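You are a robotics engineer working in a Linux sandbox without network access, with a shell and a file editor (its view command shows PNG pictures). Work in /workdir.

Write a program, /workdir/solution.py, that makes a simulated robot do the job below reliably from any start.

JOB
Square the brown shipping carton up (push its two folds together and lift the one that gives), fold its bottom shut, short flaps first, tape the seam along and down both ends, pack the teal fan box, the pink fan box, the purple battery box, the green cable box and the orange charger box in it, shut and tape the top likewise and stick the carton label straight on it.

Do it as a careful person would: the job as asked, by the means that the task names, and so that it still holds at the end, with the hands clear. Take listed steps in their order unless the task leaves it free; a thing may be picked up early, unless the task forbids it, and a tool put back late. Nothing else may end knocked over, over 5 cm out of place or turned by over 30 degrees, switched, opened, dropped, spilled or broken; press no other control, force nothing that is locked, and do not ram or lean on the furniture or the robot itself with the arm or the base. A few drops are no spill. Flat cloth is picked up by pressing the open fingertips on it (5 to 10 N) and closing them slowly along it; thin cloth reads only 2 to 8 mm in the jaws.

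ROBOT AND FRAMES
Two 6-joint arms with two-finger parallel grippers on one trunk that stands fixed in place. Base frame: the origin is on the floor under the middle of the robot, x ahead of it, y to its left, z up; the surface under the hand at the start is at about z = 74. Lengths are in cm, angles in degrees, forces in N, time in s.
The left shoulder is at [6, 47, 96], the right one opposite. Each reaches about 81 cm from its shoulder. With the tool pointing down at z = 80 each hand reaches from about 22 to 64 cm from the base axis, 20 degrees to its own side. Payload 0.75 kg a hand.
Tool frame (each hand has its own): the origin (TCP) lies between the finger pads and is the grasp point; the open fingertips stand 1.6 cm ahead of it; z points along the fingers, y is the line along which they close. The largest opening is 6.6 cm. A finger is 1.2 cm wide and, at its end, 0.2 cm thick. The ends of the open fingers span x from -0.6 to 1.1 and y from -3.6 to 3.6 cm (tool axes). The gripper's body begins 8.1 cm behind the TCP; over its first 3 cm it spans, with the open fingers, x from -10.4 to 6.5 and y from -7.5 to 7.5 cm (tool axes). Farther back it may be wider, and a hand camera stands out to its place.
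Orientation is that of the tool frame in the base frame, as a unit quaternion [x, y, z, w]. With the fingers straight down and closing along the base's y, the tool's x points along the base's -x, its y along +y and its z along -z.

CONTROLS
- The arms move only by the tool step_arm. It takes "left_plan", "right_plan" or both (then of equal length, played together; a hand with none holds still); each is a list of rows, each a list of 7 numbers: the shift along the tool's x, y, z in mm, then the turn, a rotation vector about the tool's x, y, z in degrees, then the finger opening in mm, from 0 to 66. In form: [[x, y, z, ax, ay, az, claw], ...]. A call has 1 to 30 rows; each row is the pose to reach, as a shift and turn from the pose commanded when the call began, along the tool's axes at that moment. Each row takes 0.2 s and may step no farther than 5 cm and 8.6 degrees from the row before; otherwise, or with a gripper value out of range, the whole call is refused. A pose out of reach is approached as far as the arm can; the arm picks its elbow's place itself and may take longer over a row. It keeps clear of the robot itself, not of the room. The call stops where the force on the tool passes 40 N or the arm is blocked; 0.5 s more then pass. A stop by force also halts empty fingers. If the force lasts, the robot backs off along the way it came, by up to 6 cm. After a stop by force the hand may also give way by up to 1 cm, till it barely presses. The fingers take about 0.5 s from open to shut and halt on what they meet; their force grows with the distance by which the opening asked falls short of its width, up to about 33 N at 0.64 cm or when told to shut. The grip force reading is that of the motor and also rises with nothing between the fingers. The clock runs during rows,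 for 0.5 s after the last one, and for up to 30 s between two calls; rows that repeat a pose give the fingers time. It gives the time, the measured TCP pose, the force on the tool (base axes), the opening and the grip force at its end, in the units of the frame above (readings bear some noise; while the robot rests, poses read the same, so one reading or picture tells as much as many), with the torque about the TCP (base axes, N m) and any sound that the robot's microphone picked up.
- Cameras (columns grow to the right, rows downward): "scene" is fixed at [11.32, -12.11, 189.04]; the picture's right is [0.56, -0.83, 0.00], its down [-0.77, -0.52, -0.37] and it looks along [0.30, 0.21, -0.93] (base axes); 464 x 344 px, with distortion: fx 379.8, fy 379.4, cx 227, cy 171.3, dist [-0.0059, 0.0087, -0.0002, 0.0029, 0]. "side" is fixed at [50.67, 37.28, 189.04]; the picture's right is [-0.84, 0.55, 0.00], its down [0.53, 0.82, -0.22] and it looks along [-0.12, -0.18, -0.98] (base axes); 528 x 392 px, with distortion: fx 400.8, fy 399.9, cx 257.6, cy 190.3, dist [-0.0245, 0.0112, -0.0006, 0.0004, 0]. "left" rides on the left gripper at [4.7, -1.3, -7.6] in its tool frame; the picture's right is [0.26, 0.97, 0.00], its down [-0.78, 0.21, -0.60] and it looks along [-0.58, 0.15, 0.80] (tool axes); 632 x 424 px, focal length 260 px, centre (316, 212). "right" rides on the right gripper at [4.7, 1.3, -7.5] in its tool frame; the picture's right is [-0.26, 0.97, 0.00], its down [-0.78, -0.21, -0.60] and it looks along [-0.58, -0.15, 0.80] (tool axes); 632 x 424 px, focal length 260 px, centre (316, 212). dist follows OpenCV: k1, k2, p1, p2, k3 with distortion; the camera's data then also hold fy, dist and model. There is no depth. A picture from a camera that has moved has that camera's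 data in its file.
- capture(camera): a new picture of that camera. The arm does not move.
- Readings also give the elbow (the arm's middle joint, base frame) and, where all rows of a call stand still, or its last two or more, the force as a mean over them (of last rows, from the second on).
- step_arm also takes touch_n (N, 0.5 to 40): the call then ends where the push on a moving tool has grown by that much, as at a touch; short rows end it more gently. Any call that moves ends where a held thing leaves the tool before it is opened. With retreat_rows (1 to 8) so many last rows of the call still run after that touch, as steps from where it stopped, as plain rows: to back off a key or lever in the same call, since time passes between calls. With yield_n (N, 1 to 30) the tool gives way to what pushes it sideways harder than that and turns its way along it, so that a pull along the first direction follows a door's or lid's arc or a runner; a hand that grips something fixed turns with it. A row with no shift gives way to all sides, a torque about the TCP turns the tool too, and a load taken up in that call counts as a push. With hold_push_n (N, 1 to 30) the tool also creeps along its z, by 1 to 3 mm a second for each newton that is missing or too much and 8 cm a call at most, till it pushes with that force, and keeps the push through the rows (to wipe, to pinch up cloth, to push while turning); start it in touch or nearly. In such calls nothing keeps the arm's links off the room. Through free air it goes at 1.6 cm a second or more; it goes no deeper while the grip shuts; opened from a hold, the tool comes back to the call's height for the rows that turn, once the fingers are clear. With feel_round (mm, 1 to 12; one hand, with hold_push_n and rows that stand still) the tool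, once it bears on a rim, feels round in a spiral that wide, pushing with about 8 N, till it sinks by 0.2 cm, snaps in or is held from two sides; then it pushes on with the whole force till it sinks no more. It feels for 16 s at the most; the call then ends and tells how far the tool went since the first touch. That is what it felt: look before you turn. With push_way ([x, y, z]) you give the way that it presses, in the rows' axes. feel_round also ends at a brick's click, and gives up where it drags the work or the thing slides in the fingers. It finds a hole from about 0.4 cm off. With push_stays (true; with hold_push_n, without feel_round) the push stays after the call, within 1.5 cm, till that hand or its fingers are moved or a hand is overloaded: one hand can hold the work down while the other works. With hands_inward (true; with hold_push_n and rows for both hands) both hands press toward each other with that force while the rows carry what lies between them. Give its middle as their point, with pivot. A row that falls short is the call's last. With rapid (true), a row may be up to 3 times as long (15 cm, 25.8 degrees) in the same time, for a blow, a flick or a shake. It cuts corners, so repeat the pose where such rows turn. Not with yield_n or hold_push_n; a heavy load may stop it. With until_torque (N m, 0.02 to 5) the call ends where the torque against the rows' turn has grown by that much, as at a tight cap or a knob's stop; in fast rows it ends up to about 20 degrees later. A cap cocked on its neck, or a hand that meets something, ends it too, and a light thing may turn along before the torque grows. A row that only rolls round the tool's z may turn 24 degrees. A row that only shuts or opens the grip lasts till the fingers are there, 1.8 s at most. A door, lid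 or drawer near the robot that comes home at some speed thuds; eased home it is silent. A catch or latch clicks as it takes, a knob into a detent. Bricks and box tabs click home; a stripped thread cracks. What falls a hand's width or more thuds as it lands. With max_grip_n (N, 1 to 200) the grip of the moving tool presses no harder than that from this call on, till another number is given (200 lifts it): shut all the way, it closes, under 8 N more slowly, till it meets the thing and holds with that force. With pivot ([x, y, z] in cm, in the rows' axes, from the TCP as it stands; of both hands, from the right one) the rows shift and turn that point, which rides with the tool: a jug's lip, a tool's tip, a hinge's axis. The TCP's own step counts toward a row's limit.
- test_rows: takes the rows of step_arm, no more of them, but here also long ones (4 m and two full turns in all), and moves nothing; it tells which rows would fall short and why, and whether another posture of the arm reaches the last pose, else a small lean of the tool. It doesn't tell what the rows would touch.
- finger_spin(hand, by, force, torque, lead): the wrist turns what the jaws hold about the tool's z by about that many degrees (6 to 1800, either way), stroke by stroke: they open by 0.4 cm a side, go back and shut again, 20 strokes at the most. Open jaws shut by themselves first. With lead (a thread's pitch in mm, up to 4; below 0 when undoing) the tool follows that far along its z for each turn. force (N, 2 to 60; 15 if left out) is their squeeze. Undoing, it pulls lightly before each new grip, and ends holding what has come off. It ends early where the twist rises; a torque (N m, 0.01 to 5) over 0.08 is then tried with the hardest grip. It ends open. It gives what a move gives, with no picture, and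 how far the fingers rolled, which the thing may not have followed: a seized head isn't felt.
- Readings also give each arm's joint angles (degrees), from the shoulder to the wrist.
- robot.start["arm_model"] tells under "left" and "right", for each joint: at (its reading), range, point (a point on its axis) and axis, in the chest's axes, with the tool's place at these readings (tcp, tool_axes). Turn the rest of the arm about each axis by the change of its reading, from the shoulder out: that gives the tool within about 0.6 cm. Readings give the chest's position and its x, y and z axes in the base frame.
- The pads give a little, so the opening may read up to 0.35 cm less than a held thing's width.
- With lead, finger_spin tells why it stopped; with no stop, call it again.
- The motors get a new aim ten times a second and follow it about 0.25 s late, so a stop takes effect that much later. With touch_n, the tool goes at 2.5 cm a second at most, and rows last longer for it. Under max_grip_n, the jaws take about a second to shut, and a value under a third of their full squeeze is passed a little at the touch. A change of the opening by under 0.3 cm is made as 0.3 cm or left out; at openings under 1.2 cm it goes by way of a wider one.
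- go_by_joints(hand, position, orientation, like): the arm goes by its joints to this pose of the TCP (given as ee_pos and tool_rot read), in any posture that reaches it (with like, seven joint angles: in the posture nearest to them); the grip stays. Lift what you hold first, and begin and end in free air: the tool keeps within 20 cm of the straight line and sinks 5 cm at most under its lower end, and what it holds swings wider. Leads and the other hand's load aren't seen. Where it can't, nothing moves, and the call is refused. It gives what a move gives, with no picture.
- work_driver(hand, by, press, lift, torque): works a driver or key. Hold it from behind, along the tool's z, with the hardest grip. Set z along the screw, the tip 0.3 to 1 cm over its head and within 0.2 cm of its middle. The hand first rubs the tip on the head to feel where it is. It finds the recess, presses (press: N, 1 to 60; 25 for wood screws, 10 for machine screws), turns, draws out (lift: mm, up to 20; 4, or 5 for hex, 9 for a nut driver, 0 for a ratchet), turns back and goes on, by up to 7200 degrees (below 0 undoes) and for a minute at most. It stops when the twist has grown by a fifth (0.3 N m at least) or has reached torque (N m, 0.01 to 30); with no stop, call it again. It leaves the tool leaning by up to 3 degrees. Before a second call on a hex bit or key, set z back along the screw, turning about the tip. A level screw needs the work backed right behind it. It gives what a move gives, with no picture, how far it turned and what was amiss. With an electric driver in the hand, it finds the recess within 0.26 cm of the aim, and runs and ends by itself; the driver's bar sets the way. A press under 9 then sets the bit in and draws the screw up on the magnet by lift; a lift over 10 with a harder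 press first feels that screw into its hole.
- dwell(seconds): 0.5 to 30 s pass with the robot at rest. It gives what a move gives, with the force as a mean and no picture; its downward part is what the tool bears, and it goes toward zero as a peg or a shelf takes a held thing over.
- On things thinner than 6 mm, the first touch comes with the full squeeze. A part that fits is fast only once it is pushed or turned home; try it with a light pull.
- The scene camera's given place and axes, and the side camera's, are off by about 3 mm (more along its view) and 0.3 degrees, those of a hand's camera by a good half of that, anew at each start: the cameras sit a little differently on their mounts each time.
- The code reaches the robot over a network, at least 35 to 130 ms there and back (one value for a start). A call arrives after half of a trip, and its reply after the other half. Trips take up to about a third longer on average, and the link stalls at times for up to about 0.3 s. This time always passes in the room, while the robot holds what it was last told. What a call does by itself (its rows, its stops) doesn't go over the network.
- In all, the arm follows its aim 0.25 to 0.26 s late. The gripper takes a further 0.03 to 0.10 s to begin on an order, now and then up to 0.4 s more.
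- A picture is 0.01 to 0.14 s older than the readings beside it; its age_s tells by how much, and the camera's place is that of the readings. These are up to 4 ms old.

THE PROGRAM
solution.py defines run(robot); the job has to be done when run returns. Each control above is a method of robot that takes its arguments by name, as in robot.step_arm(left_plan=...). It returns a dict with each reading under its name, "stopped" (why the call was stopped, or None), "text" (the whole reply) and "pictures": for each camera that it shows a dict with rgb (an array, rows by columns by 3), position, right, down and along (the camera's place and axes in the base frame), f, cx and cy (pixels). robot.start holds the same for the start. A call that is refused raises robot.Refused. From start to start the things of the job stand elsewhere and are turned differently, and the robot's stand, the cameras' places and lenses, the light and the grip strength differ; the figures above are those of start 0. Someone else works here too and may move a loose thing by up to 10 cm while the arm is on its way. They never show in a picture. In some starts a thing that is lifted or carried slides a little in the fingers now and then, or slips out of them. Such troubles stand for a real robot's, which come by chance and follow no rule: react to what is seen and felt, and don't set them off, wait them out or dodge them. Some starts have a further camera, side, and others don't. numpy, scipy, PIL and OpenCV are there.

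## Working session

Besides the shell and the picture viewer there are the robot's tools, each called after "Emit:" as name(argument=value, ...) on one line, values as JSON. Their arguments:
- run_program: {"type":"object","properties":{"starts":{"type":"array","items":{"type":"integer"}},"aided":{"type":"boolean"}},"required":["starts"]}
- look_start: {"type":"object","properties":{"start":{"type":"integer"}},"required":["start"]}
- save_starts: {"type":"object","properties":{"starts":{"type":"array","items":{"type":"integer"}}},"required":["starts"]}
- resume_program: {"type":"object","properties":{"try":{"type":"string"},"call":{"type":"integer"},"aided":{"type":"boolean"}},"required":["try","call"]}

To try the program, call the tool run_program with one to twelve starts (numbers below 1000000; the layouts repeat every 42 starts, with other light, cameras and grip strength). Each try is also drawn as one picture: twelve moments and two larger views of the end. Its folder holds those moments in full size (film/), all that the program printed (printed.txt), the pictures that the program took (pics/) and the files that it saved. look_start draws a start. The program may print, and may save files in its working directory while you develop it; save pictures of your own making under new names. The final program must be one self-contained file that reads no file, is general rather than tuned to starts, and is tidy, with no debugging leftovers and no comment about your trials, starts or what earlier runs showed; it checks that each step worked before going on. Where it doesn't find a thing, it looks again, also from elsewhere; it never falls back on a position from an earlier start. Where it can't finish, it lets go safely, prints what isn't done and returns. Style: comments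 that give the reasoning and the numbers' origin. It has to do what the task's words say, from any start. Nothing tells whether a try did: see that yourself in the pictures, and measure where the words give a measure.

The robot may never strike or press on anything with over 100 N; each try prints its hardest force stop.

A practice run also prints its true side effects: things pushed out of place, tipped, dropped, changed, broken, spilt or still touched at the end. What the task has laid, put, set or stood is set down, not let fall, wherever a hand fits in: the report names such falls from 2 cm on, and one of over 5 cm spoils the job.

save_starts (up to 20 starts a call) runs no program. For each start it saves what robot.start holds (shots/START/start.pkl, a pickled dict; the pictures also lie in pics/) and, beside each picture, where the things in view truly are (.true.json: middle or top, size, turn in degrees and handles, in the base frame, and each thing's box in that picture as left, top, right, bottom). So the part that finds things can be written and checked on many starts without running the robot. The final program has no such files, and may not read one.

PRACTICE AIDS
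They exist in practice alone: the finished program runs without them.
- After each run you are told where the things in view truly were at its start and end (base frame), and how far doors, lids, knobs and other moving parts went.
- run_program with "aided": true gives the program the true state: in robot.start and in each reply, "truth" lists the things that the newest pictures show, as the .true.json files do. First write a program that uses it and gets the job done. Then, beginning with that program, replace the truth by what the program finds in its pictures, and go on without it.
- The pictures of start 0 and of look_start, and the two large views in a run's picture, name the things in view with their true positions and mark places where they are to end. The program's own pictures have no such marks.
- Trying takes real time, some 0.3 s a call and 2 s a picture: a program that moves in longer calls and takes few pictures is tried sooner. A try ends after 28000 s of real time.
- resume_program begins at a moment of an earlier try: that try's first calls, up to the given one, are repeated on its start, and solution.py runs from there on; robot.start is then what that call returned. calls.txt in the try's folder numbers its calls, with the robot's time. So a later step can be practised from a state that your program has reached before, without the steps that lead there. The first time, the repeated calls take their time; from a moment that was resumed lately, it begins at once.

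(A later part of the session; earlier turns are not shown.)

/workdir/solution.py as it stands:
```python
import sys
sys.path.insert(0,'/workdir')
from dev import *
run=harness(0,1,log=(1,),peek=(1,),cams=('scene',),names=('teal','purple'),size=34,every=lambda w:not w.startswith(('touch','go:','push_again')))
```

View /workdir/runs/163_start212/peek0.png

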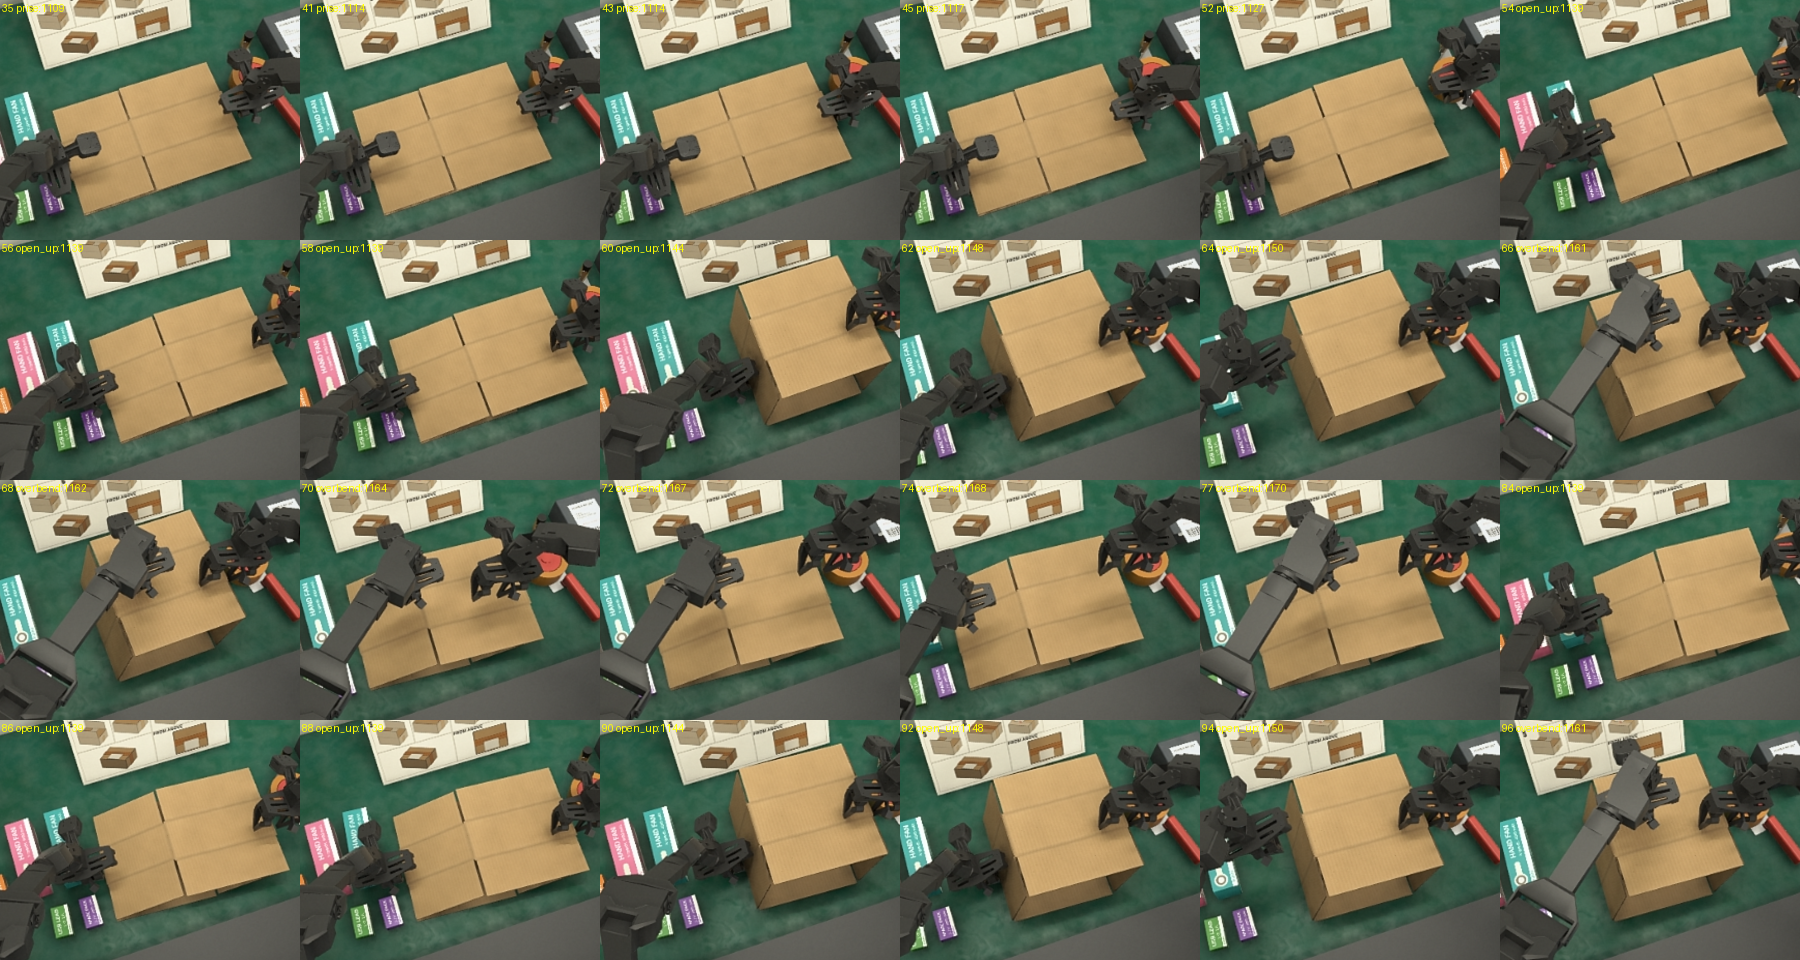

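```bash
cd /workdir && wc -l src/*.py && cat src/5_carton.py
```

```text
   404 src/1_arms.py
   298 src/2_eyes.py
   152 src/3_things.py
   154 src/4_bench.py
   372 src/5_carton.py
   127 src/6_flaps.py
   306 src/7_tape.py
   169 src/8_pack.py
   113 src/9_label.py
    61 src/A_run.py
  2156 total


# ---------------------------------------------------------------------------------------------
# Squaring, turning and tumbling the carton
# ---------------------------------------------------------------------------------------------

FLAT_HALF = 21.4  # from the flat carton's middle to a fold


def finger(side):
    """The end of one open finger, in the tool's axes."""
    return vec(0, side * OPEN / 2, 1.6)


class Handler(Bench):

    def make_room(self, margin):
        """Slides the flat carton under two fingertips to where the hands fit in beside its folds."""
        hands = np.array([(x, side * (FLAT_HALF + out), z) for x in (-1.8, 0, 1.8) for side, out, z in (
            (1, 1.4, 0), (1, 3.4, 3), (1, 5.6, 6.4), (1, 8.5, 6.4), (1, 11.3, 6), (-1, 1.4, 0), (-1, 3.6, 5.6))])
        rim = np.array([(x, y, 0.5) for x in np.linspace(-14.2, 14.2, 13) for y in np.linspace(-FLAT_HALF, FLAT_HALF, 19)
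                        if abs(x) > 14 or abs(y) > 21 or abs(y) > 11 and abs(x) < 1])

        def cost(place):
            effort = 0.3 * place.distance(now) + 0.02 * abs(place.yaw - now.yaw) + (4 + 3 * attempt) * (place != now)
            reach = max(place.x - 45, 0) + max(place.y - 13, 0) + 2 * max(self.near + 11 - place.x, 0)
            # The flaps that rise must pass the edge of the robot's base plate.
            under = 18.3 - min(place(-14.2, y)[0] for y in (-FLAT_HALF, 14))
            return effort + reach + 0.5 * max(abs(place.yaw) - 7, 0) + 50 * max(under, 0)

        def tip(arm, place, height, push=0 * Z):
            return arm.reaching(Way(place(0, 13 * arm.side, height), DOWN, 0, push))

        for attempt in range(3):
            now = self.carton
            places = [Place(now.x + dx, now.y + dy, now.yaw * share) for dx in range(-12, 9)
                      for dy in np.arange(-9, 9.1, 0.5) for share in (0, 0.25, 0.5, 0.75, 1)]
            # The hands may also take the folds a little off their middle.
            choices = {aside: self.roomiest(places, np.r_[hands + aside * X, rim], margin, cost)
                       for aside in (0, -1.5, -3, 2)}
            self.aside = min(choices, key=lambda aside: choices[aside][0] + abs(aside))
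            goal = choices[self.aside][1]
            print('roomiest', np.round(list(vars(goal).values()), 1), self.aside, round(choices[self.aside][0], 1))
            if goal.distance(now) < 1 and abs(goal.yaw - now.yaw) < 3:
                return
            self.move({arm: tip(arm, now, 12) for arm in self.both}, swing=True)
            self.move({arm: tip(arm, now, 3) for arm in self.both})
            # The table's friction, about half the push, is added along the way.
            drag = {arm: 2.5 * unit(tip(arm, goal, 0).point - tip(arm, now, 0).point) - 5 * Z for arm in self.both}
            self.move({arm: [tip(arm, now, 1, -5 * Z), tip(arm, goal, 1, drag[arm]), tip(arm, goal, 1),
                             tip(arm, goal, 4), tip(arm, goal, 12)] for arm in self.both}, step=1)
            self.carton = goal
            self.find_carton(FLAT_CARTON, *self.both, spread=(6, 6, 15))

    def on_edge(self, floor, angle, push=(0, 0), off=(0, 0)):
        """The open right hand astride the tube's upper edge: one pad beside it, one fingertip on top.

        `floor` is the wall that lies on the table; `push` and `off` are inward and upward.
        """
        tilt = np.interp(angle, (10, 30), (18, 24))
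        depth = OPEN * sin(tilt)
        return Way(floor(*upper_edge(-1, angle) + (self.aside, off[0] + depth * sin(tilt), off[1] - depth)),
                   floor.axes @ rot(X, tilt) @ DOWN, OPEN, floor.axes @ vec(0, *push), finger(-1))

    def at_fold(self, floor, angle, push, off=0.0, height=0.0):
        """The left fingers as a stop at the fold that stays down, leaning clear of the rising wall."""
        return Way(floor(self.aside, LONG - 0.1 + off, self.level[self.left] + height + np.interp(angle, (10, 40), (0, 0.5))),
                   floor.axes @ rot(X, -max(19, angle - 50)) @ DOWN, 0, floor.axes @ vec(0, -push, -push / 8))

    def prise(self, force, ledge):
        """Pushes the folds together and lifts the right one; tells whether the carton gave.

        Flat, it is close to a dead centre: it opens only if the long walls take the push, so the
        left fingers lean until their tip meets the lower layer and the right ones bear on the upper.
        """
        # A leaning fingertip digs in if it slides on the table, so the carton is pushed the last bit up to it.
        gap = 0.7
        floor = self.carton.moved(0, FLAT_HALF - LONG + BOARD + gap)

        def station(arm, angle, push, off=0.0, height=0.0, down=0.0):
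            if arm is self.left:
                way = replace(self.at_fold(floor, angle, push, off, height), at=TIP - 0.5 * X,
                              axes=floor.axes @ rot(X, -max(9, 0.25 * angle)) @ DOWN @ rot(Z, 90))
            else:
                way = Way(floor(*upper_edge(-1, angle) + (self.aside, 0.3 - off, self.level[arm] + height - 1.3)),
                          floor.axes @ rot(X, 3 + 0.5 * angle) @ DOWN, 0, floor.axes @ Y * push)
            return replace(way, push=way.push - down * Z)

        def go(*stations, **how):
            self.move({arm: [station(arm, *numbers) for numbers in stations] for arm in self.both}, **how)

        def apart(distance):
            print('apart', np.linalg.norm(self.left.here().point - self.right.here().point))
            return abs(np.linalg.norm(self.left.here().point - self.right.here().point) - distance) < 1.3

        self.level, beside = dict.fromkeys(self.both, 0.0), {self.left: 0, self.right: gap + 1}
        # The hands come down over the carton; on their way out they nudge aside what stands too close to it.
        go((2, 0, -3, 12), swing=True)
        go((2, 0, -3, 2.4))
        go((2, 0, 2.8, 2.2), step=1.5, touching=True)
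        self.move({arm: station(arm, 2, 0, off, 2) for arm, off in beside.items()})
        for arm, off in beside.items():
            self.level[arm] = self.arms.touch(arm, station(arm, 2, 0, off, -2), 6, step=0.25) - 2
        # A stop shifts the arms' aim; that is made good in free air before the tips are pressed down.
        for height, down in ((0.7, 0), (0, 4)):
            self.move({arm: station(arm, 2, 0, off, height, down) for arm, off in beside.items()}, step=0.4)
        print('level', np.round(list(self.level.values()), 2))
        if max(self.level.values()) < ledge:  # else a hand has come down on something
            self.move({self.right: station(self.right, 2, 6, 0, 0, 4)}, step=0.4, hold=1)
            go((2, 10, 0, 0, 4), hold=1)
        if max(self.level.values()) < ledge and apart(2 * FLAT_HALF):
            go((2, force, 0, 0, 2), (8, force), step=0.5, hold=2)
            if apart(2 * FLAT_HALF):
                go((12, 18), (17, 14), (25, 10), (45, 6), step=0.8)
                # Opened to 45 degrees, the folds are 2.8 cm closer than those of a carton lifted flat.
                if apart(2 * FLAT_HALF - 2.8):
                    go((52, 5), step=1.5, hold=4)  # it keeps 11 degrees of that
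                    go((45, 2), (30, 0), (15, 0, 1.3), step=1.5, touching=True)
                    self.move({self.right: self.right.way.shifted(7 * Z)})
                    self.carton = floor
                    return True
                go((25, 6), (2, 6), step=1.5)
        self.move({arm: [station(arm, 2, 0, off + 0.3, height) for height in (0.5, 12)] for arm, off in beside.items()},
                  step=1.5)
        return False

    def open_up(self, sagged):
        """Raises the tube against the left fingers, sliding it along to give them room, and holds it."""
        floor = self.carton
        for height, swing in ((9, True), (2, False), (0.1, False)):
            self.move({self.left: self.at_fold(floor, sagged, 0, 0.8, height),
                       self.right: self.on_edge(floor, sagged, off=(-1, height))}, step=2, swing=swing, touching=height < 1)
        slide = np.clip(floor.y - 3, 0, 16.5)
        stations = [(floor.moved(0, np.interp(angle, (max(sagged, 25), 80), (0, -slide))), angle, 5)
                    for angle in np.linspace(sagged, 80, 6)]
        self.move({self.left: [self.at_fold(*station) for station in stations],
                   self.right: [self.on_edge(at, angle, (push, 0), (0, 0.3)) for at, angle, push in stations]},
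                  step=1, turn=4)
        self.carton = stations[-1][0]
        self.move({self.right: self.on_edge(self.carton, 80, (3, -8))})
        aside = self.at_fold(self.carton, 80, 0, 3, 3)
        self.move({self.left: [self.at_fold(self.carton, 80, 0, 1.5, 1.5), aside, aside.shifted(19 * Z)]})

    def overbend(self, start):
        """The left fingertips lean the tube over to the folds' limit of 135 degrees and let the card set.

        Held there for some seconds, it springs back by just the 45 degrees to square.
        """
        def on_top(angle, push=0.0, height=0.0):
            point = self.carton(*upper_edge(1, angle) + (0, -5, height))
            return self.left.reaching(Way(point, self.carton.axes @ DOWN, 0, -push * Z))

        self.move({self.left: on_top(start, 0, 4)}, swing=True)
        self.move({self.left: on_top(start, 7)}, step=1)
        if self.right.way.push.any():  # short of upright, the fingertips' own push would fold it flat again
            self.move({self.left: [on_top(a, 7) for a in (90, 100)],
                       self.right: [self.on_edge(self.carton, a, (2, -6)) for a in (90, 100)]}, step=1)
            start = 100
            self.move({self.right: [self.on_edge(self.carton, start, off=off) for off in ((-1, 1), (-5, 7))]})
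        self.move({self.left: [on_top(a, np.interp(a, (100, 125), (7, 2))) for a in np.linspace(start, 137, 8)]}, step=1)
        self.arms.wait(6)
        self.move({self.left: [*(on_top(a, 2) for a in np.linspace(135, 93, 6)), on_top(93, 0, 1), on_top(93, 0, 6)]}, step=1)

    def find_tube(self):
        self.withdraw(*self.both)
        views = self.views(*self.both)
        fits = [fit(views, CARD, tube, (*vars(self.carton).values(), angle), (8, 10, 15, 30)) for angle in (20, 55, 90)]
        best = max(fits, key=lambda numbers: cover(views, CARD, tube(*numbers)) * (numbers[3] < 140))
        numbers = fit(views, CARD, tube, best, (2, 2, 5, 10))
        self.carton, self.angle = Place(*numbers[:3]), numbers[3]
        print('tube', np.round(numbers, 1))
        if self.angle < 6:  # flat, whose place is its middle
            self.carton, self.angle = self.carton.moved(0, (BOARD - WIDE) * cos(self.angle)), None

    def open_flat(self):
        for margin, force, ledge in ((0.5, 22, 0.35), (1, 26, 0.45), (1.5, 28, 0.6)):
            self.find_carton(FLAT_CARTON, *self.both)
            self.make_room(margin)
            if self.prise(force, ledge):
                self.angle = 11
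                return
        raise Trouble("the flat carton does not open")

    def square(self):
        for _ in range(5):
            if self.angle is not None:
                self.find_tube()
            if self.angle is None:
                self.open_flat()
            if abs(self.angle - 90) < 9:
                return
            if self.angle < 65:
                self.open_up(self.angle)
            self.overbend(80 if self.angle < 65 else self.angle)
        raise Trouble("the carton does not stay square")

    def on_flap_edge(self, arm, place, foot, pitch, height, claw, back=0.0, angle=90):
        """A hand at the short flap that faces the robot while the carton lies; at a pitch of 90 it stands.

        `foot` is how far the carton reaches from its walls' middle to the end that it will stand on.
        The hands are nearly level and high on the flaps: so they pass over the robot's base plate
        at first, and are still within reach at the end.
        """
        frame, skew = place.axes @ rot(Y, pitch), rot(X, angle - 90)
        middle = place(0, 0, WIDE * cos(pitch) + foot * sin(pitch) + height)
        point = vec(2.6 - WALL / 2 - FLAP - back, arm.side * (LONG - BOARD / 2), -WIDE) + skew @ Z * (WIDE + 6.9)
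        return Way(middle + frame @ point, frame @ skew @ pointing(0, self.dip + 2 * back), claw, at=TCP)

    def choose_dip(self):
        """The flattest grip on the lying carton's flaps at which the hands' cameras clear the base plate."""
        for self.dip in range(3, 16, 2):
            ways = {arm: self.on_flap_edge(arm, self.carton, 0, 0, -0.3, 0, 0, self.angle) for arm in self.both}
            if all(arm.solve(way) is not None and clearance(*arm.forward(arm.asked(way)), BASE) > 0.3
                   for arm, way in ways.items()):
                return

    def choose_spot(self, nearest, foot):
        """Where the standing carton is worked on: well on the table, in reach and with room to turn it."""
        def cost(place):
            beyond = any(arm.solve(self.on_flap_edge(arm, place, foot, 90, 0.5, 0), spare=2) is None for arm in self.both)
            return 0.3 * abs(place.y - 4) + 0.4 * place.x + 6 * max(self.near + 10.2 - place.x, 0) + 100 * beyond

        places = [Place(x, y) for x in np.arange(nearest, 45, 0.5) for y in np.arange(-4, 14, 0.5)]
        _, self.spot = self.roomiest(places, np.r_[disc(16.2, (0, 0, 0.5)), disc(17.5, (0, 0, 6))], 0.5, cost)

    def stand_up(self, foot):
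        """Pinches the short flaps of the lying carton and stands it on the spot."""
        start = self.carton

        def go(*stations, **how):
            self.move({arm: [self.on_flap_edge(arm, place, foot, *rest) for place, *rest in stations]
                       for arm in self.both}, **how)

        go((start, 0, 8, 5, 6, self.angle), swing=True)
        go((start, 0, 0, 5, 6, self.angle))
        go((start, 0, 0, 5, 0, self.angle), step=1.5)
        self.arms.grip(0, *self.both)
        if not all(0.1 < arm.opening < 0.5 for arm in self.both):
            raise Trouble("the fingers missed the carton's flaps")
        go(*((start.toward(self.spot, pitch / 90), pitch, np.interp(pitch, (75, 90), (1.5, 0.4)), 0)
             for pitch in range(0, 91, 10)), step=2, turn=6)
        go((self.spot, 90, -0.3, 0), step=0.4, hold=2, touching=True)
        self.arms.grip(4, *self.both)
        self.move({arm: [replace(arm.way.shifted(vec(-4, 0, 0.5)), axes=pointing(0, 80)),
                         replace(arm.way.shifted(vec(-6, 0, 6)), axes=pointing(0, 65))] for arm in self.both}, step=2)
        self.carton, self.angle = self.spot, 90

    def stands_on_head(self):
        """Whether the standing carton's outline fits better than the lying one's; updates the place."""
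        self.withdraw(*self.both)
        views, standing = self.views(*self.both), HEADSTAND.refine(self.views(*self.both), self.spot, (6, 6, 15))
        if standing is None:
            return False
        lying = tube(*fit(views, CARD, tube, (self.carton.x, self.carton.y, self.carton.yaw, 90), (8, 6, 15, 10)))
        print('headstand', cover(views, CARD, placed(standing, *HEADSTAND.parts)), cover(views, CARD, lying))
        if cover(views, CARD, placed(standing, *HEADSTAND.parts)) < cover(views, CARD, lying):
            return False
        self.carton = standing
        return True

    def stand_on_head(self):
        if self.spot and self.stands_on_head():
            return
        self.square()
        self.choose_dip()
        self.choose_spot(34, WALL / 2 + FLAP)
        self.stand_up(WALL / 2 + FLAP)
        if not self.stands_on_head():
            raise Trouble("the carton does not stand")

    def lay_over(self, tipped):
        """Lays the carton on its side, taped end away from the robot; its end walls now bear a squeeze.

        The hands hold it toward its near side, so that they end above the things beside it, but with
        the outer fingertip 2 cm inside the wall's edge. `tipped` is 0 if it stands, 90 if it lies askew.
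        """
        start, goal = self.carton.moved((FLAP - BOARD) / 2 * sin(tipped)), self.spot.moved(1)

        def station(arm, share, height, out=0.0, push=0.0):
            place, pitch = start.toward(goal, min(2.25 * share, 1)), tipped + (90 - tipped) * share
            frame, outward = place.axes @ rot(Y, pitch), place.axes @ Y * arm.side
            middle = place(0, 0, (WALL / 2 + FLAP) * cos(pitch) + WIDE * sin(pitch) + height)
            return Way(middle + frame @ vec(-4.3, 0, -1) + outward * (LONG + out),
                       place.axes @ rot(X, 6 * arm.side) @ rot(Y, 0.95 * pitch + 18) @ pointing(-90 * arm.side, 0),
                       6.3, -push * outward, vec(0, 0, 1.6))

        def go(*stations, **how):
            self.move({arm: [station(arm, *numbers) for numbers in stations] for arm in self.both}, **how)

        go((0, 8, 4), swing=True)
        go((0, 0, 3))
        go((0, 0, 0), (0, 0, 0, 18), step=0.8, hold=1)
        go((0, 3, 0, 18), step=1.2)
        go(*((share, 3, 0, 18) for share in np.linspace(1 / 9, 1, 5)), step=2)
        go((1, 0, 0, 18), step=0.8, hold=1)
        go((1, 0, 0.5), (1, 0, 3), step=1.2)
        go((1, 15, 6))
        self.carton = goal.moved(-FLAP / 2)

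    def taped_side(self):
        """Where the taped bottom is, as the tape on the right end wall shows it. All ways have the same outline."""
        view = self.find_carton(OPEN_CARTON, *self.both, spread=(5, 3, 10))[-1]
        patch = np.array([[(x, -LONG, z) for x in (-1, 0, 1)] for z in (5.5, 6.5, 7.5)])
        tans = {side: view.sample(view.tan, self.carton(0, 0, WIDE) + patch @ (self.carton.axes @ rot(Y, pitch)).T).mean()
                for side, pitch in (("up", 0), ("far", 90), ("down", 180))}
        print('side', tans)
        return max(tans, key=tans.get)

    def turn_upright(self):
        self.dip = 3
        self.choose_spot(38.5, WALL / 2 + BOARD)
        if self.taped_side() == "up":
            self.lay_over(0)
        if self.taped_side() == "far" and (abs(self.carton.yaw) > 6 or self.carton.x < self.spot.x - 6.5):
            self.lay_over(90)
        if self.taped_side() == "far":
            self.carton = self.carton.moved((FLAP - BOARD) / 2)
            self.choose_dip()
            self.stand_up(WALL / 2 + BOARD)
        if self.taped_side() != "down":
            raise Trouble("the carton does not stand on its bottom")

    def twist_to(self, goal, top, wall):
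        """Turns the shut carton between open fingertips, the left ones on the wall that faces `wall`.

        They slide on the card, so only their push turns it; packed, it needs them toward opposite corners.
        """
        start = self.carton
        squeeze, aside, dip = (12, 0, 58) if self.boxes else (15, 2.5 * np.clip((goal.yaw - start.yaw) / 20, -1, 1), 65)

        def on_wall(arm, place, out, height=0.0, push=0.0):
            azimuth = place.yaw + wall + (0 if arm is self.left else 180)
            normal, along, _ = rot(Z, azimuth).T
            point = place(0, 0, top - 2.5 + height) + normal * ((LONG if wall % 180 else WIDE) + out) - along * aside
            return arm.reaching(Way(point, pointing(azimuth + 180, dip), OPEN, -push * normal))

        def go(*stations, **how):
            self.move({arm: [on_wall(arm, *station) for station in stations] for arm in self.both}, **how)

        go((start, 2, 7), swing=True)
        go((start, 2.5, 4.5), (start, 2))
        self.carton = start.toward(goal, 0.5)
        # It is slid to the spot first, as its corners need the room there.
        go((start, 0, 0, squeeze), *((replace(goal, yaw=yaw), 0, 0, squeeze) for yaw in np.linspace(start.yaw, goal.yaw, 10)),
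           step=1.3)
        self.carton = goal
        go((goal, 1.2), (goal, 2, 4), (goal, 2, 7))

    def push_out(self, top):
        """It turns about where its weight lies and so creeps toward the robot; both hands push it back."""
        def station(arm, x, height=0.0):
            return Way(vec(x - WIDE, self.carton.y + 9 * arm.side, TABLE + top - 3 + height), pointing(0, 72), OPEN)

        near, far = self.carton.x - 2, self.spot.x + 0.5
        self.move({arm: station(arm, near, 8) for arm in self.both}, swing=True)
        self.move({arm: [station(arm, near), station(arm, far), station(arm, far - 2), station(arm, far - 2, 8)]
                   for arm in self.both}, step=1.2)
        self.carton = replace(self.carton, x=self.spot.x)

    def turn_round(self, top):
        """By 180 degrees, so that the other end faces the right hand, in strokes as long as the wrists allow."""
        for _ in range(8):
            self.find_carton(carton(top), *self.both, spread=(6, 4, 45))
            if abs(self.carton.yaw - 180) > 8 or abs(self.carton.y - self.spot.y) > 4:
                wall = 90 * np.ceil((35 - self.carton.yaw) / 90)
                self.twist_to(replace(self.spot, yaw=min(135 - wall, 180)), top, wall)
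            elif self.carton.x < self.spot.x - 3:
                self.push_out(top)
            else:
                self.carton = self.carton.moved(yaw=-180)
                return
        raise Trouble("the carton does not turn")
```

```bash
cd /workdir && cat src/1_arms.py && cat src/A_run.py && cat go.sh final.sh
```

```text
"""Squares, tapes, packs, shuts and labels the shipping carton.

Lengths are in cm, angles in degrees, forces in N, all in the base frame unless said otherwise.
"""
import itertools
from dataclasses import dataclass, field, replace
from functools import cached_property

import cv2
import numpy as np
from scipy.optimize import minimize
from scipy.spatial.transform import Rotation


class Trouble(Exception):
    """A step that cannot be finished."""


# ---------------------------------------------------------------------------------------------
# Geometry
# ---------------------------------------------------------------------------------------------

X, Y, Z = np.eye(3)
TABLE = 74.0


def vec(*values):
    return np.array(values, float)


def unit(v):
    return v / np.linalg.norm(v)


def turned(rotvec):
    """The rotation matrix of a rotation vector in degrees."""
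    return cv2.Rodrigues(np.radians(np.asarray(rotvec, float)))[0]


def rot(axis, degrees):
    return turned(axis * degrees)


def rotvec(matrix):
    return Rotation.from_matrix(matrix).as_rotvec(degrees=True)


def sin(degrees):
    return np.sin(np.radians(degrees))


def cos(degrees):
    return np.cos(np.radians(degrees))


def wrap(degrees, period=360):
    return (degrees + period / 2) % period - period / 2


def heading(v):
    return np.degrees(np.arctan2(v[1], v[0]))


@dataclass(frozen=True)
class Place:
    """A level frame on the table. Called with (x, y, height) it gives that point in the base frame."""
    x: float
    y: float
    yaw: float = 0.0

    @property
    def axes(self):
        return rot(Z, self.yaw)

    def __call__(self, x=0.0, y=0.0, z=0.0):
        return vec(self.x, self.y, TABLE) + self.axes @ vec(x, y, z)

    def local(self, points):
        return (points - self()) @ self.axes

    def moved(self, x=0.0, y=0.0, yaw=0.0):
        return Place(*self(x, y)[:2], self.yaw + yaw)

    def toward(self, other, share):
        return Place(*(a + (b - a) * share for a, b in zip(vars(self).values(), vars(other).values())))

    def distance(self, other):
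        return np.hypot(self.x - other.x, self.y - other.y)


# ---------------------------------------------------------------------------------------------
# The arms
# ---------------------------------------------------------------------------------------------

# Links and joint ranges as robot.start["arm_model"] gives them. Its third joint never moves.
UPPER_ARM, UPPER_ARM_LEAN, FOREARM, HAND = 30.594, 11.31, 30.0, 20.0
JOINT_RANGE = np.array([[-175, 175], [-104, 70], [2, 178], [-175, 175], [-105, 126], [-175, 175]])
LEVEL = np.column_stack([-Z, Y, X])  # the tool pointing ahead, its small camera underneath

# The joints are springs with friction: N m per radian, from how far they give under a known push,
# and the degrees by which each stays behind its aim.
STIFFNESS = vec(77, 265, 260, 44, 96, 10)
FRICTION_LAG = vec(0.17, 0.55, 0.27, 0.12, 0.2, 0.22)

TCP = vec(0, 0, 0)
TIP = vec(0, 0, 1.7)  # the fingertips, in the tool's axes
OPEN = 6.6


def pointing(azimuth, dip, roll=0):
    """Tool axes: pointing to that azimuth and so far below level. At roll 0 the fingers close level."""
    return rot(Z, azimuth) @ rot(Y, dip) @ LEVEL @ rot(Z, roll)


DOWN = pointing(0, 90)


@dataclass(frozen=True)
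class Way:
    """A station on a hand's path: the point `at` of the tool stands at `point` and pushes with `push`."""
    point: np.ndarray
    axes: np.ndarray
    claw: float = None
    push: np.ndarray = field(default_factory=lambda: np.zeros(3))
    at: np.ndarray = field(default_factory=TIP.copy)
    cocked: bool = False  # the wrist bent upward; it starts bent downward

    @property
    def tcp(self):
        return self.point - self.axes @ self.at

    def shifted(self, by, **changes):
        return replace(self, point=self.point + by, **changes)

    def backed(self, by, **changes):
        return self.shifted(-by * self.axes[:, 2], **changes)

    def toward(self, other, share):
        """On the straight way to the other station, turning about that one's tool point."""
        start = self.tcp + self.axes @ other.at
        return replace(other, point=start + (other.point - start) * share,
                       axes=self.axes @ turned(rotvec(self.axes.T @ other.axes) * share),
                       push=self.push + (other.push - self.push) * share)


class Arm:
    """One arm. Its poses are true ones: the readings with the joints' offsets put right."""

    def __init__(self, name):
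        self.name = name
        self.side = 1 if name == "left" else -1  # the sign of y on this arm's side
        self.shoulder = vec(6, 47 * self.side, 96)
        self.offset = np.zeros(6)  # true minus read joint angles
        self.mount = np.zeros(6)   # shift and turn of the camera on the hand
        self.sag = np.zeros(6)     # where the joints come to rest in free air, less their aim
        self.sense = np.zeros(6)   # the way each joint last turned
        self.adrift = False        # whether its commanded pose is only roughly known
        self.load = None           # weight and centre (tool axes) of a heavy thing in the hand

    def read(self, reply):
        self.angles = np.delete(reply[self.name + "_joint angles"], 2)
        self.reading = (vec(*reply[self.name + "_ee_pos"]),
                        Rotation.from_quat(reply[self.name + "_tool_rot"]).as_matrix())
        self.opening = reply[self.name + "_opening"]
        self.force = vec(*reply[self.name + "_ft_force"])

    def restart(self, claw):
        """Goes on from where the arm stands, as the robot does after a stop."""
        self.sent = self.reading
        self.command = self.angles.astype(float)
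        self.aim = self.wanted = self.angles + self.offset
        self.sense = np.zeros(6)
        self.way = replace(self.here(), claw=claw)

    def here(self, at=TIP):
        tcp, axes = self.forward(self.angles + self.offset)
        return Way(tcp + axes @ at, axes, at=at, cocked=self.angles[4] + self.offset[4] < 0)

    def chain(self, q):
        """Each joint's axis and a point on it, and the tool's axes."""
        m = -self.side
        base = rot(Z, m * q[0])
        elbow = self.shoulder + base @ rot(Y, q[1] + UPPER_ARM_LEAN) @ Z * UPPER_ARM
        fore = base @ rot(Y, q[1] + q[2] - 90)
        wrist = elbow + fore @ X * FOREARM
        rolled = fore @ rot(X, m * q[3])
        tool = rolled @ rot(Y, q[4]) @ rot(X, m * q[5]) @ LEVEL
        axes = np.array([m * Z, base @ Y, base @ Y, m * fore @ X, rolled @ Y, m * tool @ Z])
        return axes, np.array([self.shoulder, self.shoulder, elbow, wrist, wrist, wrist]), tool

    def forward(self, q):
        _, points, tool = self.chain(q)
        return points[-1] + tool @ Z * HAND, tool

    def solve(self, way, spare=1.0, joints=6):
        """The station's joint angles; None if one of the first `joints` has under 4 degrees times `spare` left."""
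        m = -self.side
        wrist = way.tcp - way.axes @ Z * HAND - self.shoulder
        out, span = np.hypot(*wrist[:2]), np.linalg.norm(wrist)
        if not 8 < span < UPPER_ARM + FOREARM - 0.2 * spare:
            return None
        rise = np.degrees(np.arctan2(wrist[2], out)
                          + np.arccos((UPPER_ARM ** 2 + span ** 2 - FOREARM ** 2) / (2 * UPPER_ARM * span)))
        slope = np.degrees(np.arctan2(wrist[2] - UPPER_ARM * sin(rise), out - UPPER_ARM * cos(rise)))
        w = (rot(Z, heading(wrist)) @ rot(Y, -slope)).T @ way.axes @ LEVEL.T
        shoulder = 90 - rise - UPPER_ARM_LEAN
        q = vec(m * heading(wrist), shoulder, 90 - shoulder - slope, m * heading((-w[2, 0], w[1, 0])),
                np.degrees(np.arccos(np.clip(w[0, 0], -1, 1))), m * heading((w[0, 2], w[0, 1])))
        if way.cocked:
            q[3:] = wrap(q[3] + 180), -q[4], wrap(q[5] + 180)
        inside = (q > JOINT_RANGE[:, 0] + 4 * spare) & (q < JOINT_RANGE[:, 1] - 4 * spare)
        return q if inside[:joints].all() else None

    def joints(self, way):
        q = self.solve(way)
        if q is None:
            raise Trouble(f"the {self.name} hand does not reach {np.round(way.point)}")
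        return q

    def reaching(self, way):
        """The station with the tool leaned away from the shoulder as far as the arm's length asks."""
        axis = unit(np.cross(way.point - self.shoulder, Z))
        leaned = (replace(way, axes=rot(axis, lean) @ way.axes) for lean in range(0, 45, 4))
        return next((station for station in leaned if self.solve(station, spare=4, joints=2) is not None), way)

    def stiff_wristed(self, way):
        """The station with the wrist's joints left as they are, for when they cannot hold the tool's bearing."""
        q = self.solve(way, joints=3)
        return way if q is None else Way(*self.forward(np.r_[q[:3], self.aim[3:]]), way.claw, at=TCP, cocked=way.cocked)

    def give(self, q, way):
        """The degrees by which the joints must be aimed beyond q for the push and the load."""
        axes, points, tool = self.chain(q)
        tcp = points[-1] + tool @ Z * HAND

        def bend(force, at):
            return np.degrees((np.cross(tcp + tool @ at - points, force) * axes).sum(1) / 100 / STIFFNESS)

        # The robot takes an arm that stays 6.5 cm or 7.5 degrees behind its aim for blocked; friction adds to both.
        pushing = bend(way.push, way.at)
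        pushing /= max(np.linalg.norm(self.forward(q + pushing)[0] - tcp) / 5.6, abs(pushing[0]) / 6.2, 1)
        return pushing + (bend(self.load[0] * Z, self.load[1]) if self.load else 0)

    def asked(self, way):
        """About the angles that are asked for at this station; by these the robot keeps clear of itself."""
        return self.joints(way) - self.offset - self.sag

    def command_for(self, q, way):
        """The joint angles to ask for, so that the joints truly get to q."""
        wanted = q + self.give(q, way) - self.sag
        change = wanted - self.wanted
        self.sense = np.where(np.abs(change) > 0.02, np.sign(change), self.sense)
        self.aim, self.way, self.wanted = q, way, wanted
        return wanted + FRICTION_LAG * self.sense - self.offset


class Arms:
    """Moves both arms along stations, in rows that step_arm takes."""

    ROW_SHIFT, ROW_TURN, ROWS = 4.8, 8.3, 30  # a little under the limits of step_arm

    def __init__(self, robot):
        self.robot = robot
        self.left, self.right = self.both = Arm("left"), Arm("right")
        self.heard, self.calls = [], 0
        self.take(robot.start)
        for arm in self.both:
            arm.restart(min(arm.opening, OPEN))

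    def take(self, reply):
        self.calls += 1
        # A row that falls short shifts all later ones, so it counts as a stop.
        self.stopped = reply["stopped"] or next((key for key in reply if "out of reach" in key), None)
        self.heard += [str(value) for key, value in reply.items() if "heard" in key]
        for arm in self.both:
            arm.read(reply)
            if reply["stopped"]:  # it sets the commanded poses of both hands to the measured ones
                arm.sent, arm.command = arm.reading, arm.angles

    def go_by_joints(self, arm, pose, angles):
        self.take(self.robot.go_by_joints(
            hand=arm.name, position=pose[0].tolist(), orientation=Rotation.from_matrix(pose[1]).as_quat().tolist(),
            like=np.insert(angles, 2, 0).tolist()))
        arm.restart(arm.way.claw)
        if not self.stopped:
            arm.sent, arm.command = pose, angles

    def zero(self, *arms):
        """Rows count from a commanded pose that no reading shows; go_by_joints sets it outright."""
        for arm in arms:
            try:
                self.go_by_joints(arm, arm.reading, arm.angles)
                arm.adrift = False
            except self.robot.Refused:  # too near the robot itself; it is done before a later move
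                arm.restart(arm.way.claw)
                arm.adrift = True

    def move(self, paths, step=3.0, turn=7.0, hold=0, swing=False, touching=False, **options):
        """Takes each arm of `paths` through its stations, at `step` cm and `turn` degrees a row.

        With `swing`, or where the straight way runs into a limit, the joints turn evenly instead. Unless
        a hand pushes or is `touching`, what it falls short at the end is made good in the moves that follow.
        """
        paths = {arm: path if isinstance(path, list) else [path] for arm, path in paths.items()}
        commands = {arm: [] for arm in paths}
        self.zero(*(arm for arm in paths if arm.adrift and swing))
        for arm, path in paths.items():
            if path[0].cocked != arm.way.cocked:  # rows do not take the wrist through its straight position
                angles = arm.asked(path[0])
                self.go_by_joints(arm, arm.forward(angles), angles)
        goals = {arm: [arm.joints(way) for way in path] for arm, path in paths.items()}
        for leg in range(max(map(len, paths.values()))):
            ends, count = {}, 1
            for arm, path in paths.items():
                end, q = path[min(leg, len(path) - 1)], goals[arm][min(leg, len(path) - 1)]
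                ends[arm] = replace(end, claw=arm.way.claw) if end.claw is None else end, q
                count = max(count, np.linalg.norm(end.point - arm.way.toward(end, 0).point) / step,
                            np.linalg.norm(rotvec(arm.way.axes.T @ end.axes)) / turn,
                            np.linalg.norm(end.push - arm.way.push) / 4, np.abs(q - arm.aim).max() / 14)
            shares = np.linspace(0, 1, int(np.ceil(count - 1e-6)) + 1)[1:]
            for arm, (end, q_end) in ends.items():
                ways = [arm.way.toward(end, share) for share in shares]
                angles = [None if swing else arm.solve(way) for way in ways]
                if any(q is None for q in angles):
                    if not swing and np.abs(q_end - arm.aim).max() > 120:
                        raise Trouble(f"the {arm.name} hand would have to spin round to reach {np.round(end.point)}")
                    angles = arm.aim + np.outer(shares, q_end - arm.aim)
                commands[arm] += [(arm.command_for(q, way), way.claw) for q, way in zip(angles, ways)]
        self.play({arm: rows + rows[-1:] * hold for arm, rows in commands.items()}, **options)
        for arm in paths:
            if not (self.stopped or touching or arm.way.push.any()):
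                arm.sag += 0.8 * np.clip(arm.angles + arm.offset - arm.aim, -1.5, 1.5)
        if self.stopped and "as much as was asked" not in self.stopped:
            why = self.stopped
            if "out of reach" in why:
                self.zero(*paths)
            raise Trouble(f"the arm was stopped: {why}")

    def touch(self, arm, way, force, step):
        """Goes toward the station until the hand meets something, and tells how far above it that is.

        The joints' friction alone may stop it, so only a second stop at the same height counts.
        """
        height = np.inf
        for _ in range(5):
            self.move({arm: way}, step=step, touching=True, touch_n=force)
            before, height = height, (arm.here(way.at).point - way.point)[2]
            if not self.stopped or before - height < 0.15:
                break
        self.push_again()
        return height

    def push_again(self):
        """A stop of one hand takes the other's push off as well."""
        for arm in self.both:
            if arm.way.push.any():
                self.move({arm: arm.way})

    def play(self, commands, **options):
        """Sends rows of joint angles and openings, split where a row would be too long."""
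        rows = {arm: [] for arm in commands}
        for row in zip(*commands.values()):
            for count in itertools.count(1):
                parts = {arm: [arm.forward(arm.command + (q - arm.command) * k / count)
                               for k in range(1, count + 1)] for arm, (q, _) in zip(commands, row)}
                if count > 30 or all(self.short([(rows[arm] or [arm.sent])[-1]] + poses)
                                     for arm, poses in parts.items()):
                    break
            for arm, (q, claw) in zip(commands, row):
                rows[arm] += [(*pose, claw) for pose in parts[arm]]
                arm.command = q
        for first in range(0, len(rows[arm]), self.ROWS):
            plans = {}
            for arm in commands:
                origin, axes = arm.sent
                chunk = rows[arm][first:first + self.ROWS]
                plans[arm.name + "_plan"] = [
                    np.r_[(p - origin) @ axes * 10, rotvec(axes.T @ r), claw * 10].tolist() for p, r, claw in chunk]
                arm.sent = chunk[-1][:2]
            self.take(self.robot.step_arm(**plans, **options))
            if self.stopped:
                for arm in commands:
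                    arm.restart(arm.way.claw)
                return

    def short(self, poses):
        return all(np.linalg.norm(b[0] - a[0]) < self.ROW_SHIFT
                   and np.linalg.norm(rotvec(a[1].T @ b[1])) < self.ROW_TURN for a, b in zip(poses, poses[1:]))

    def settle(self, *arms, within=0.25):
        """Repeats the last station until the hands truly stand there."""
        for _ in range(3):
            if all(np.linalg.norm(arm.here(arm.way.at).point - arm.way.point) < within for arm in arms):
                return
            self.move({arm: arm.way for arm in arms})

    def wait(self, seconds):
        self.take(self.robot.dwell(seconds=seconds))

    def grip(self, claw, *arms, **options):
        """Opens or shuts the fingers; such a row lasts until they are there."""
        for arm in arms:
            arm.way = replace(arm.way, claw=claw)
        self.take(self.robot.step_arm(**{arm.name + "_plan": [[0] * 6 + [claw * 10]] for arm in arms}, **options))


# ---------------------------------------------------------------------------------------------
# The job
# ---------------------------------------------------------------------------------------------

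class Job(Labeller):

    def let_go(self):
        """Sets down what the hands hold and takes them back out of the way, as far as the arms allow."""
        def back_off(arm):
            way = arm.here(TCP)
            self.arms.grip(max(arm.way.claw, min(arm.opening + 0.6, OPEN)), arm)
            steeper = rot(Y, 12 * max(way.axes[0, 2], 0)) @ way.axes  # backing level, it would meet the base plate
            self.move({arm: arm.reaching(way.backed(6, axes=steeper).shifted(Z))}, step=1.5, touching=True)
            self.lift(arm)

        actions = [self.return_gun, *(lambda arm=arm: back_off(arm) for arm in self.both), lambda: self.withdraw(*self.both)]
        for action in actions:
            try:
                action()
            except (Trouble, self.arms.robot.Refused) as trouble:
                print(f"While letting go, {trouble}.")

    def attempt(self, name, step):
        """Each step begins with a look at how things stand, so it can be begun anew."""
        for _ in range(3):
            try:
                step()
                return True
            except (Trouble, self.arms.robot.Refused) as trouble:
                print(f"While {name}, {trouble}.")
                self.let_go()
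        return False

    def steps(self):
        packing = [(f"packing the {colour} box", lambda colour=colour: self.pack(colour)) for colour in BOXES]
        return [("finding the things", self.survey),
                ("squaring the carton", self.square),
                ("standing it bottom up", self.stand_on_head),
                ("folding the bottom shut", lambda: self.shut(BOTTOM)),
                ("taping the bottom to one end", lambda: self.tape_right_end(BOTTOM, False)),
                ("turning the carton round", lambda: self.turn_round(BOTTOM)),
                ("taping the bottom to the other end", lambda: self.tape_right_end(BOTTOM, True)),
                ("turning it upright", self.turn_upright),
                *packing[:2],
                ("making room between the fans", self.spread_fans),
                *packing[2:],
                ("folding the top shut", lambda: self.shut(TOP)),
                ("taping the top to one end", lambda: self.tape_right_end(TOP, False)),
                ("turning the carton round", lambda: self.turn_round(TOP)),
                ("taping the top to the other end", lambda: self.tape_right_end(TOP, True)),
                ("sticking the label on", self.stick_label)]


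def run(robot):
    job = Job(robot)
    steps = job.steps()
    while steps and job.attempt(*steps[0]):
        del steps[0]
    print("Not done: " + "; ".join(name for name, _ in steps) + "." if steps else "The carton is packed and labelled.")
#!/bin/bash
# go.sh "harness args"
cd /workdir; ./build.sh && printf "import sys\nsys.path.insert(0,'/workdir')\nfrom dev import *\nrun=harness($1)\n" > solution.py
#!/bin/bash
cd /workdir; ./build.sh && grep -v "^ *print('" job.py > solution.py && python3 -c "import solution" && wc -l solution.py && grep -n "print(" solution.py; awk 'length>125{print FILENAME": "FNR": "length}' solution.py | wc -l
```

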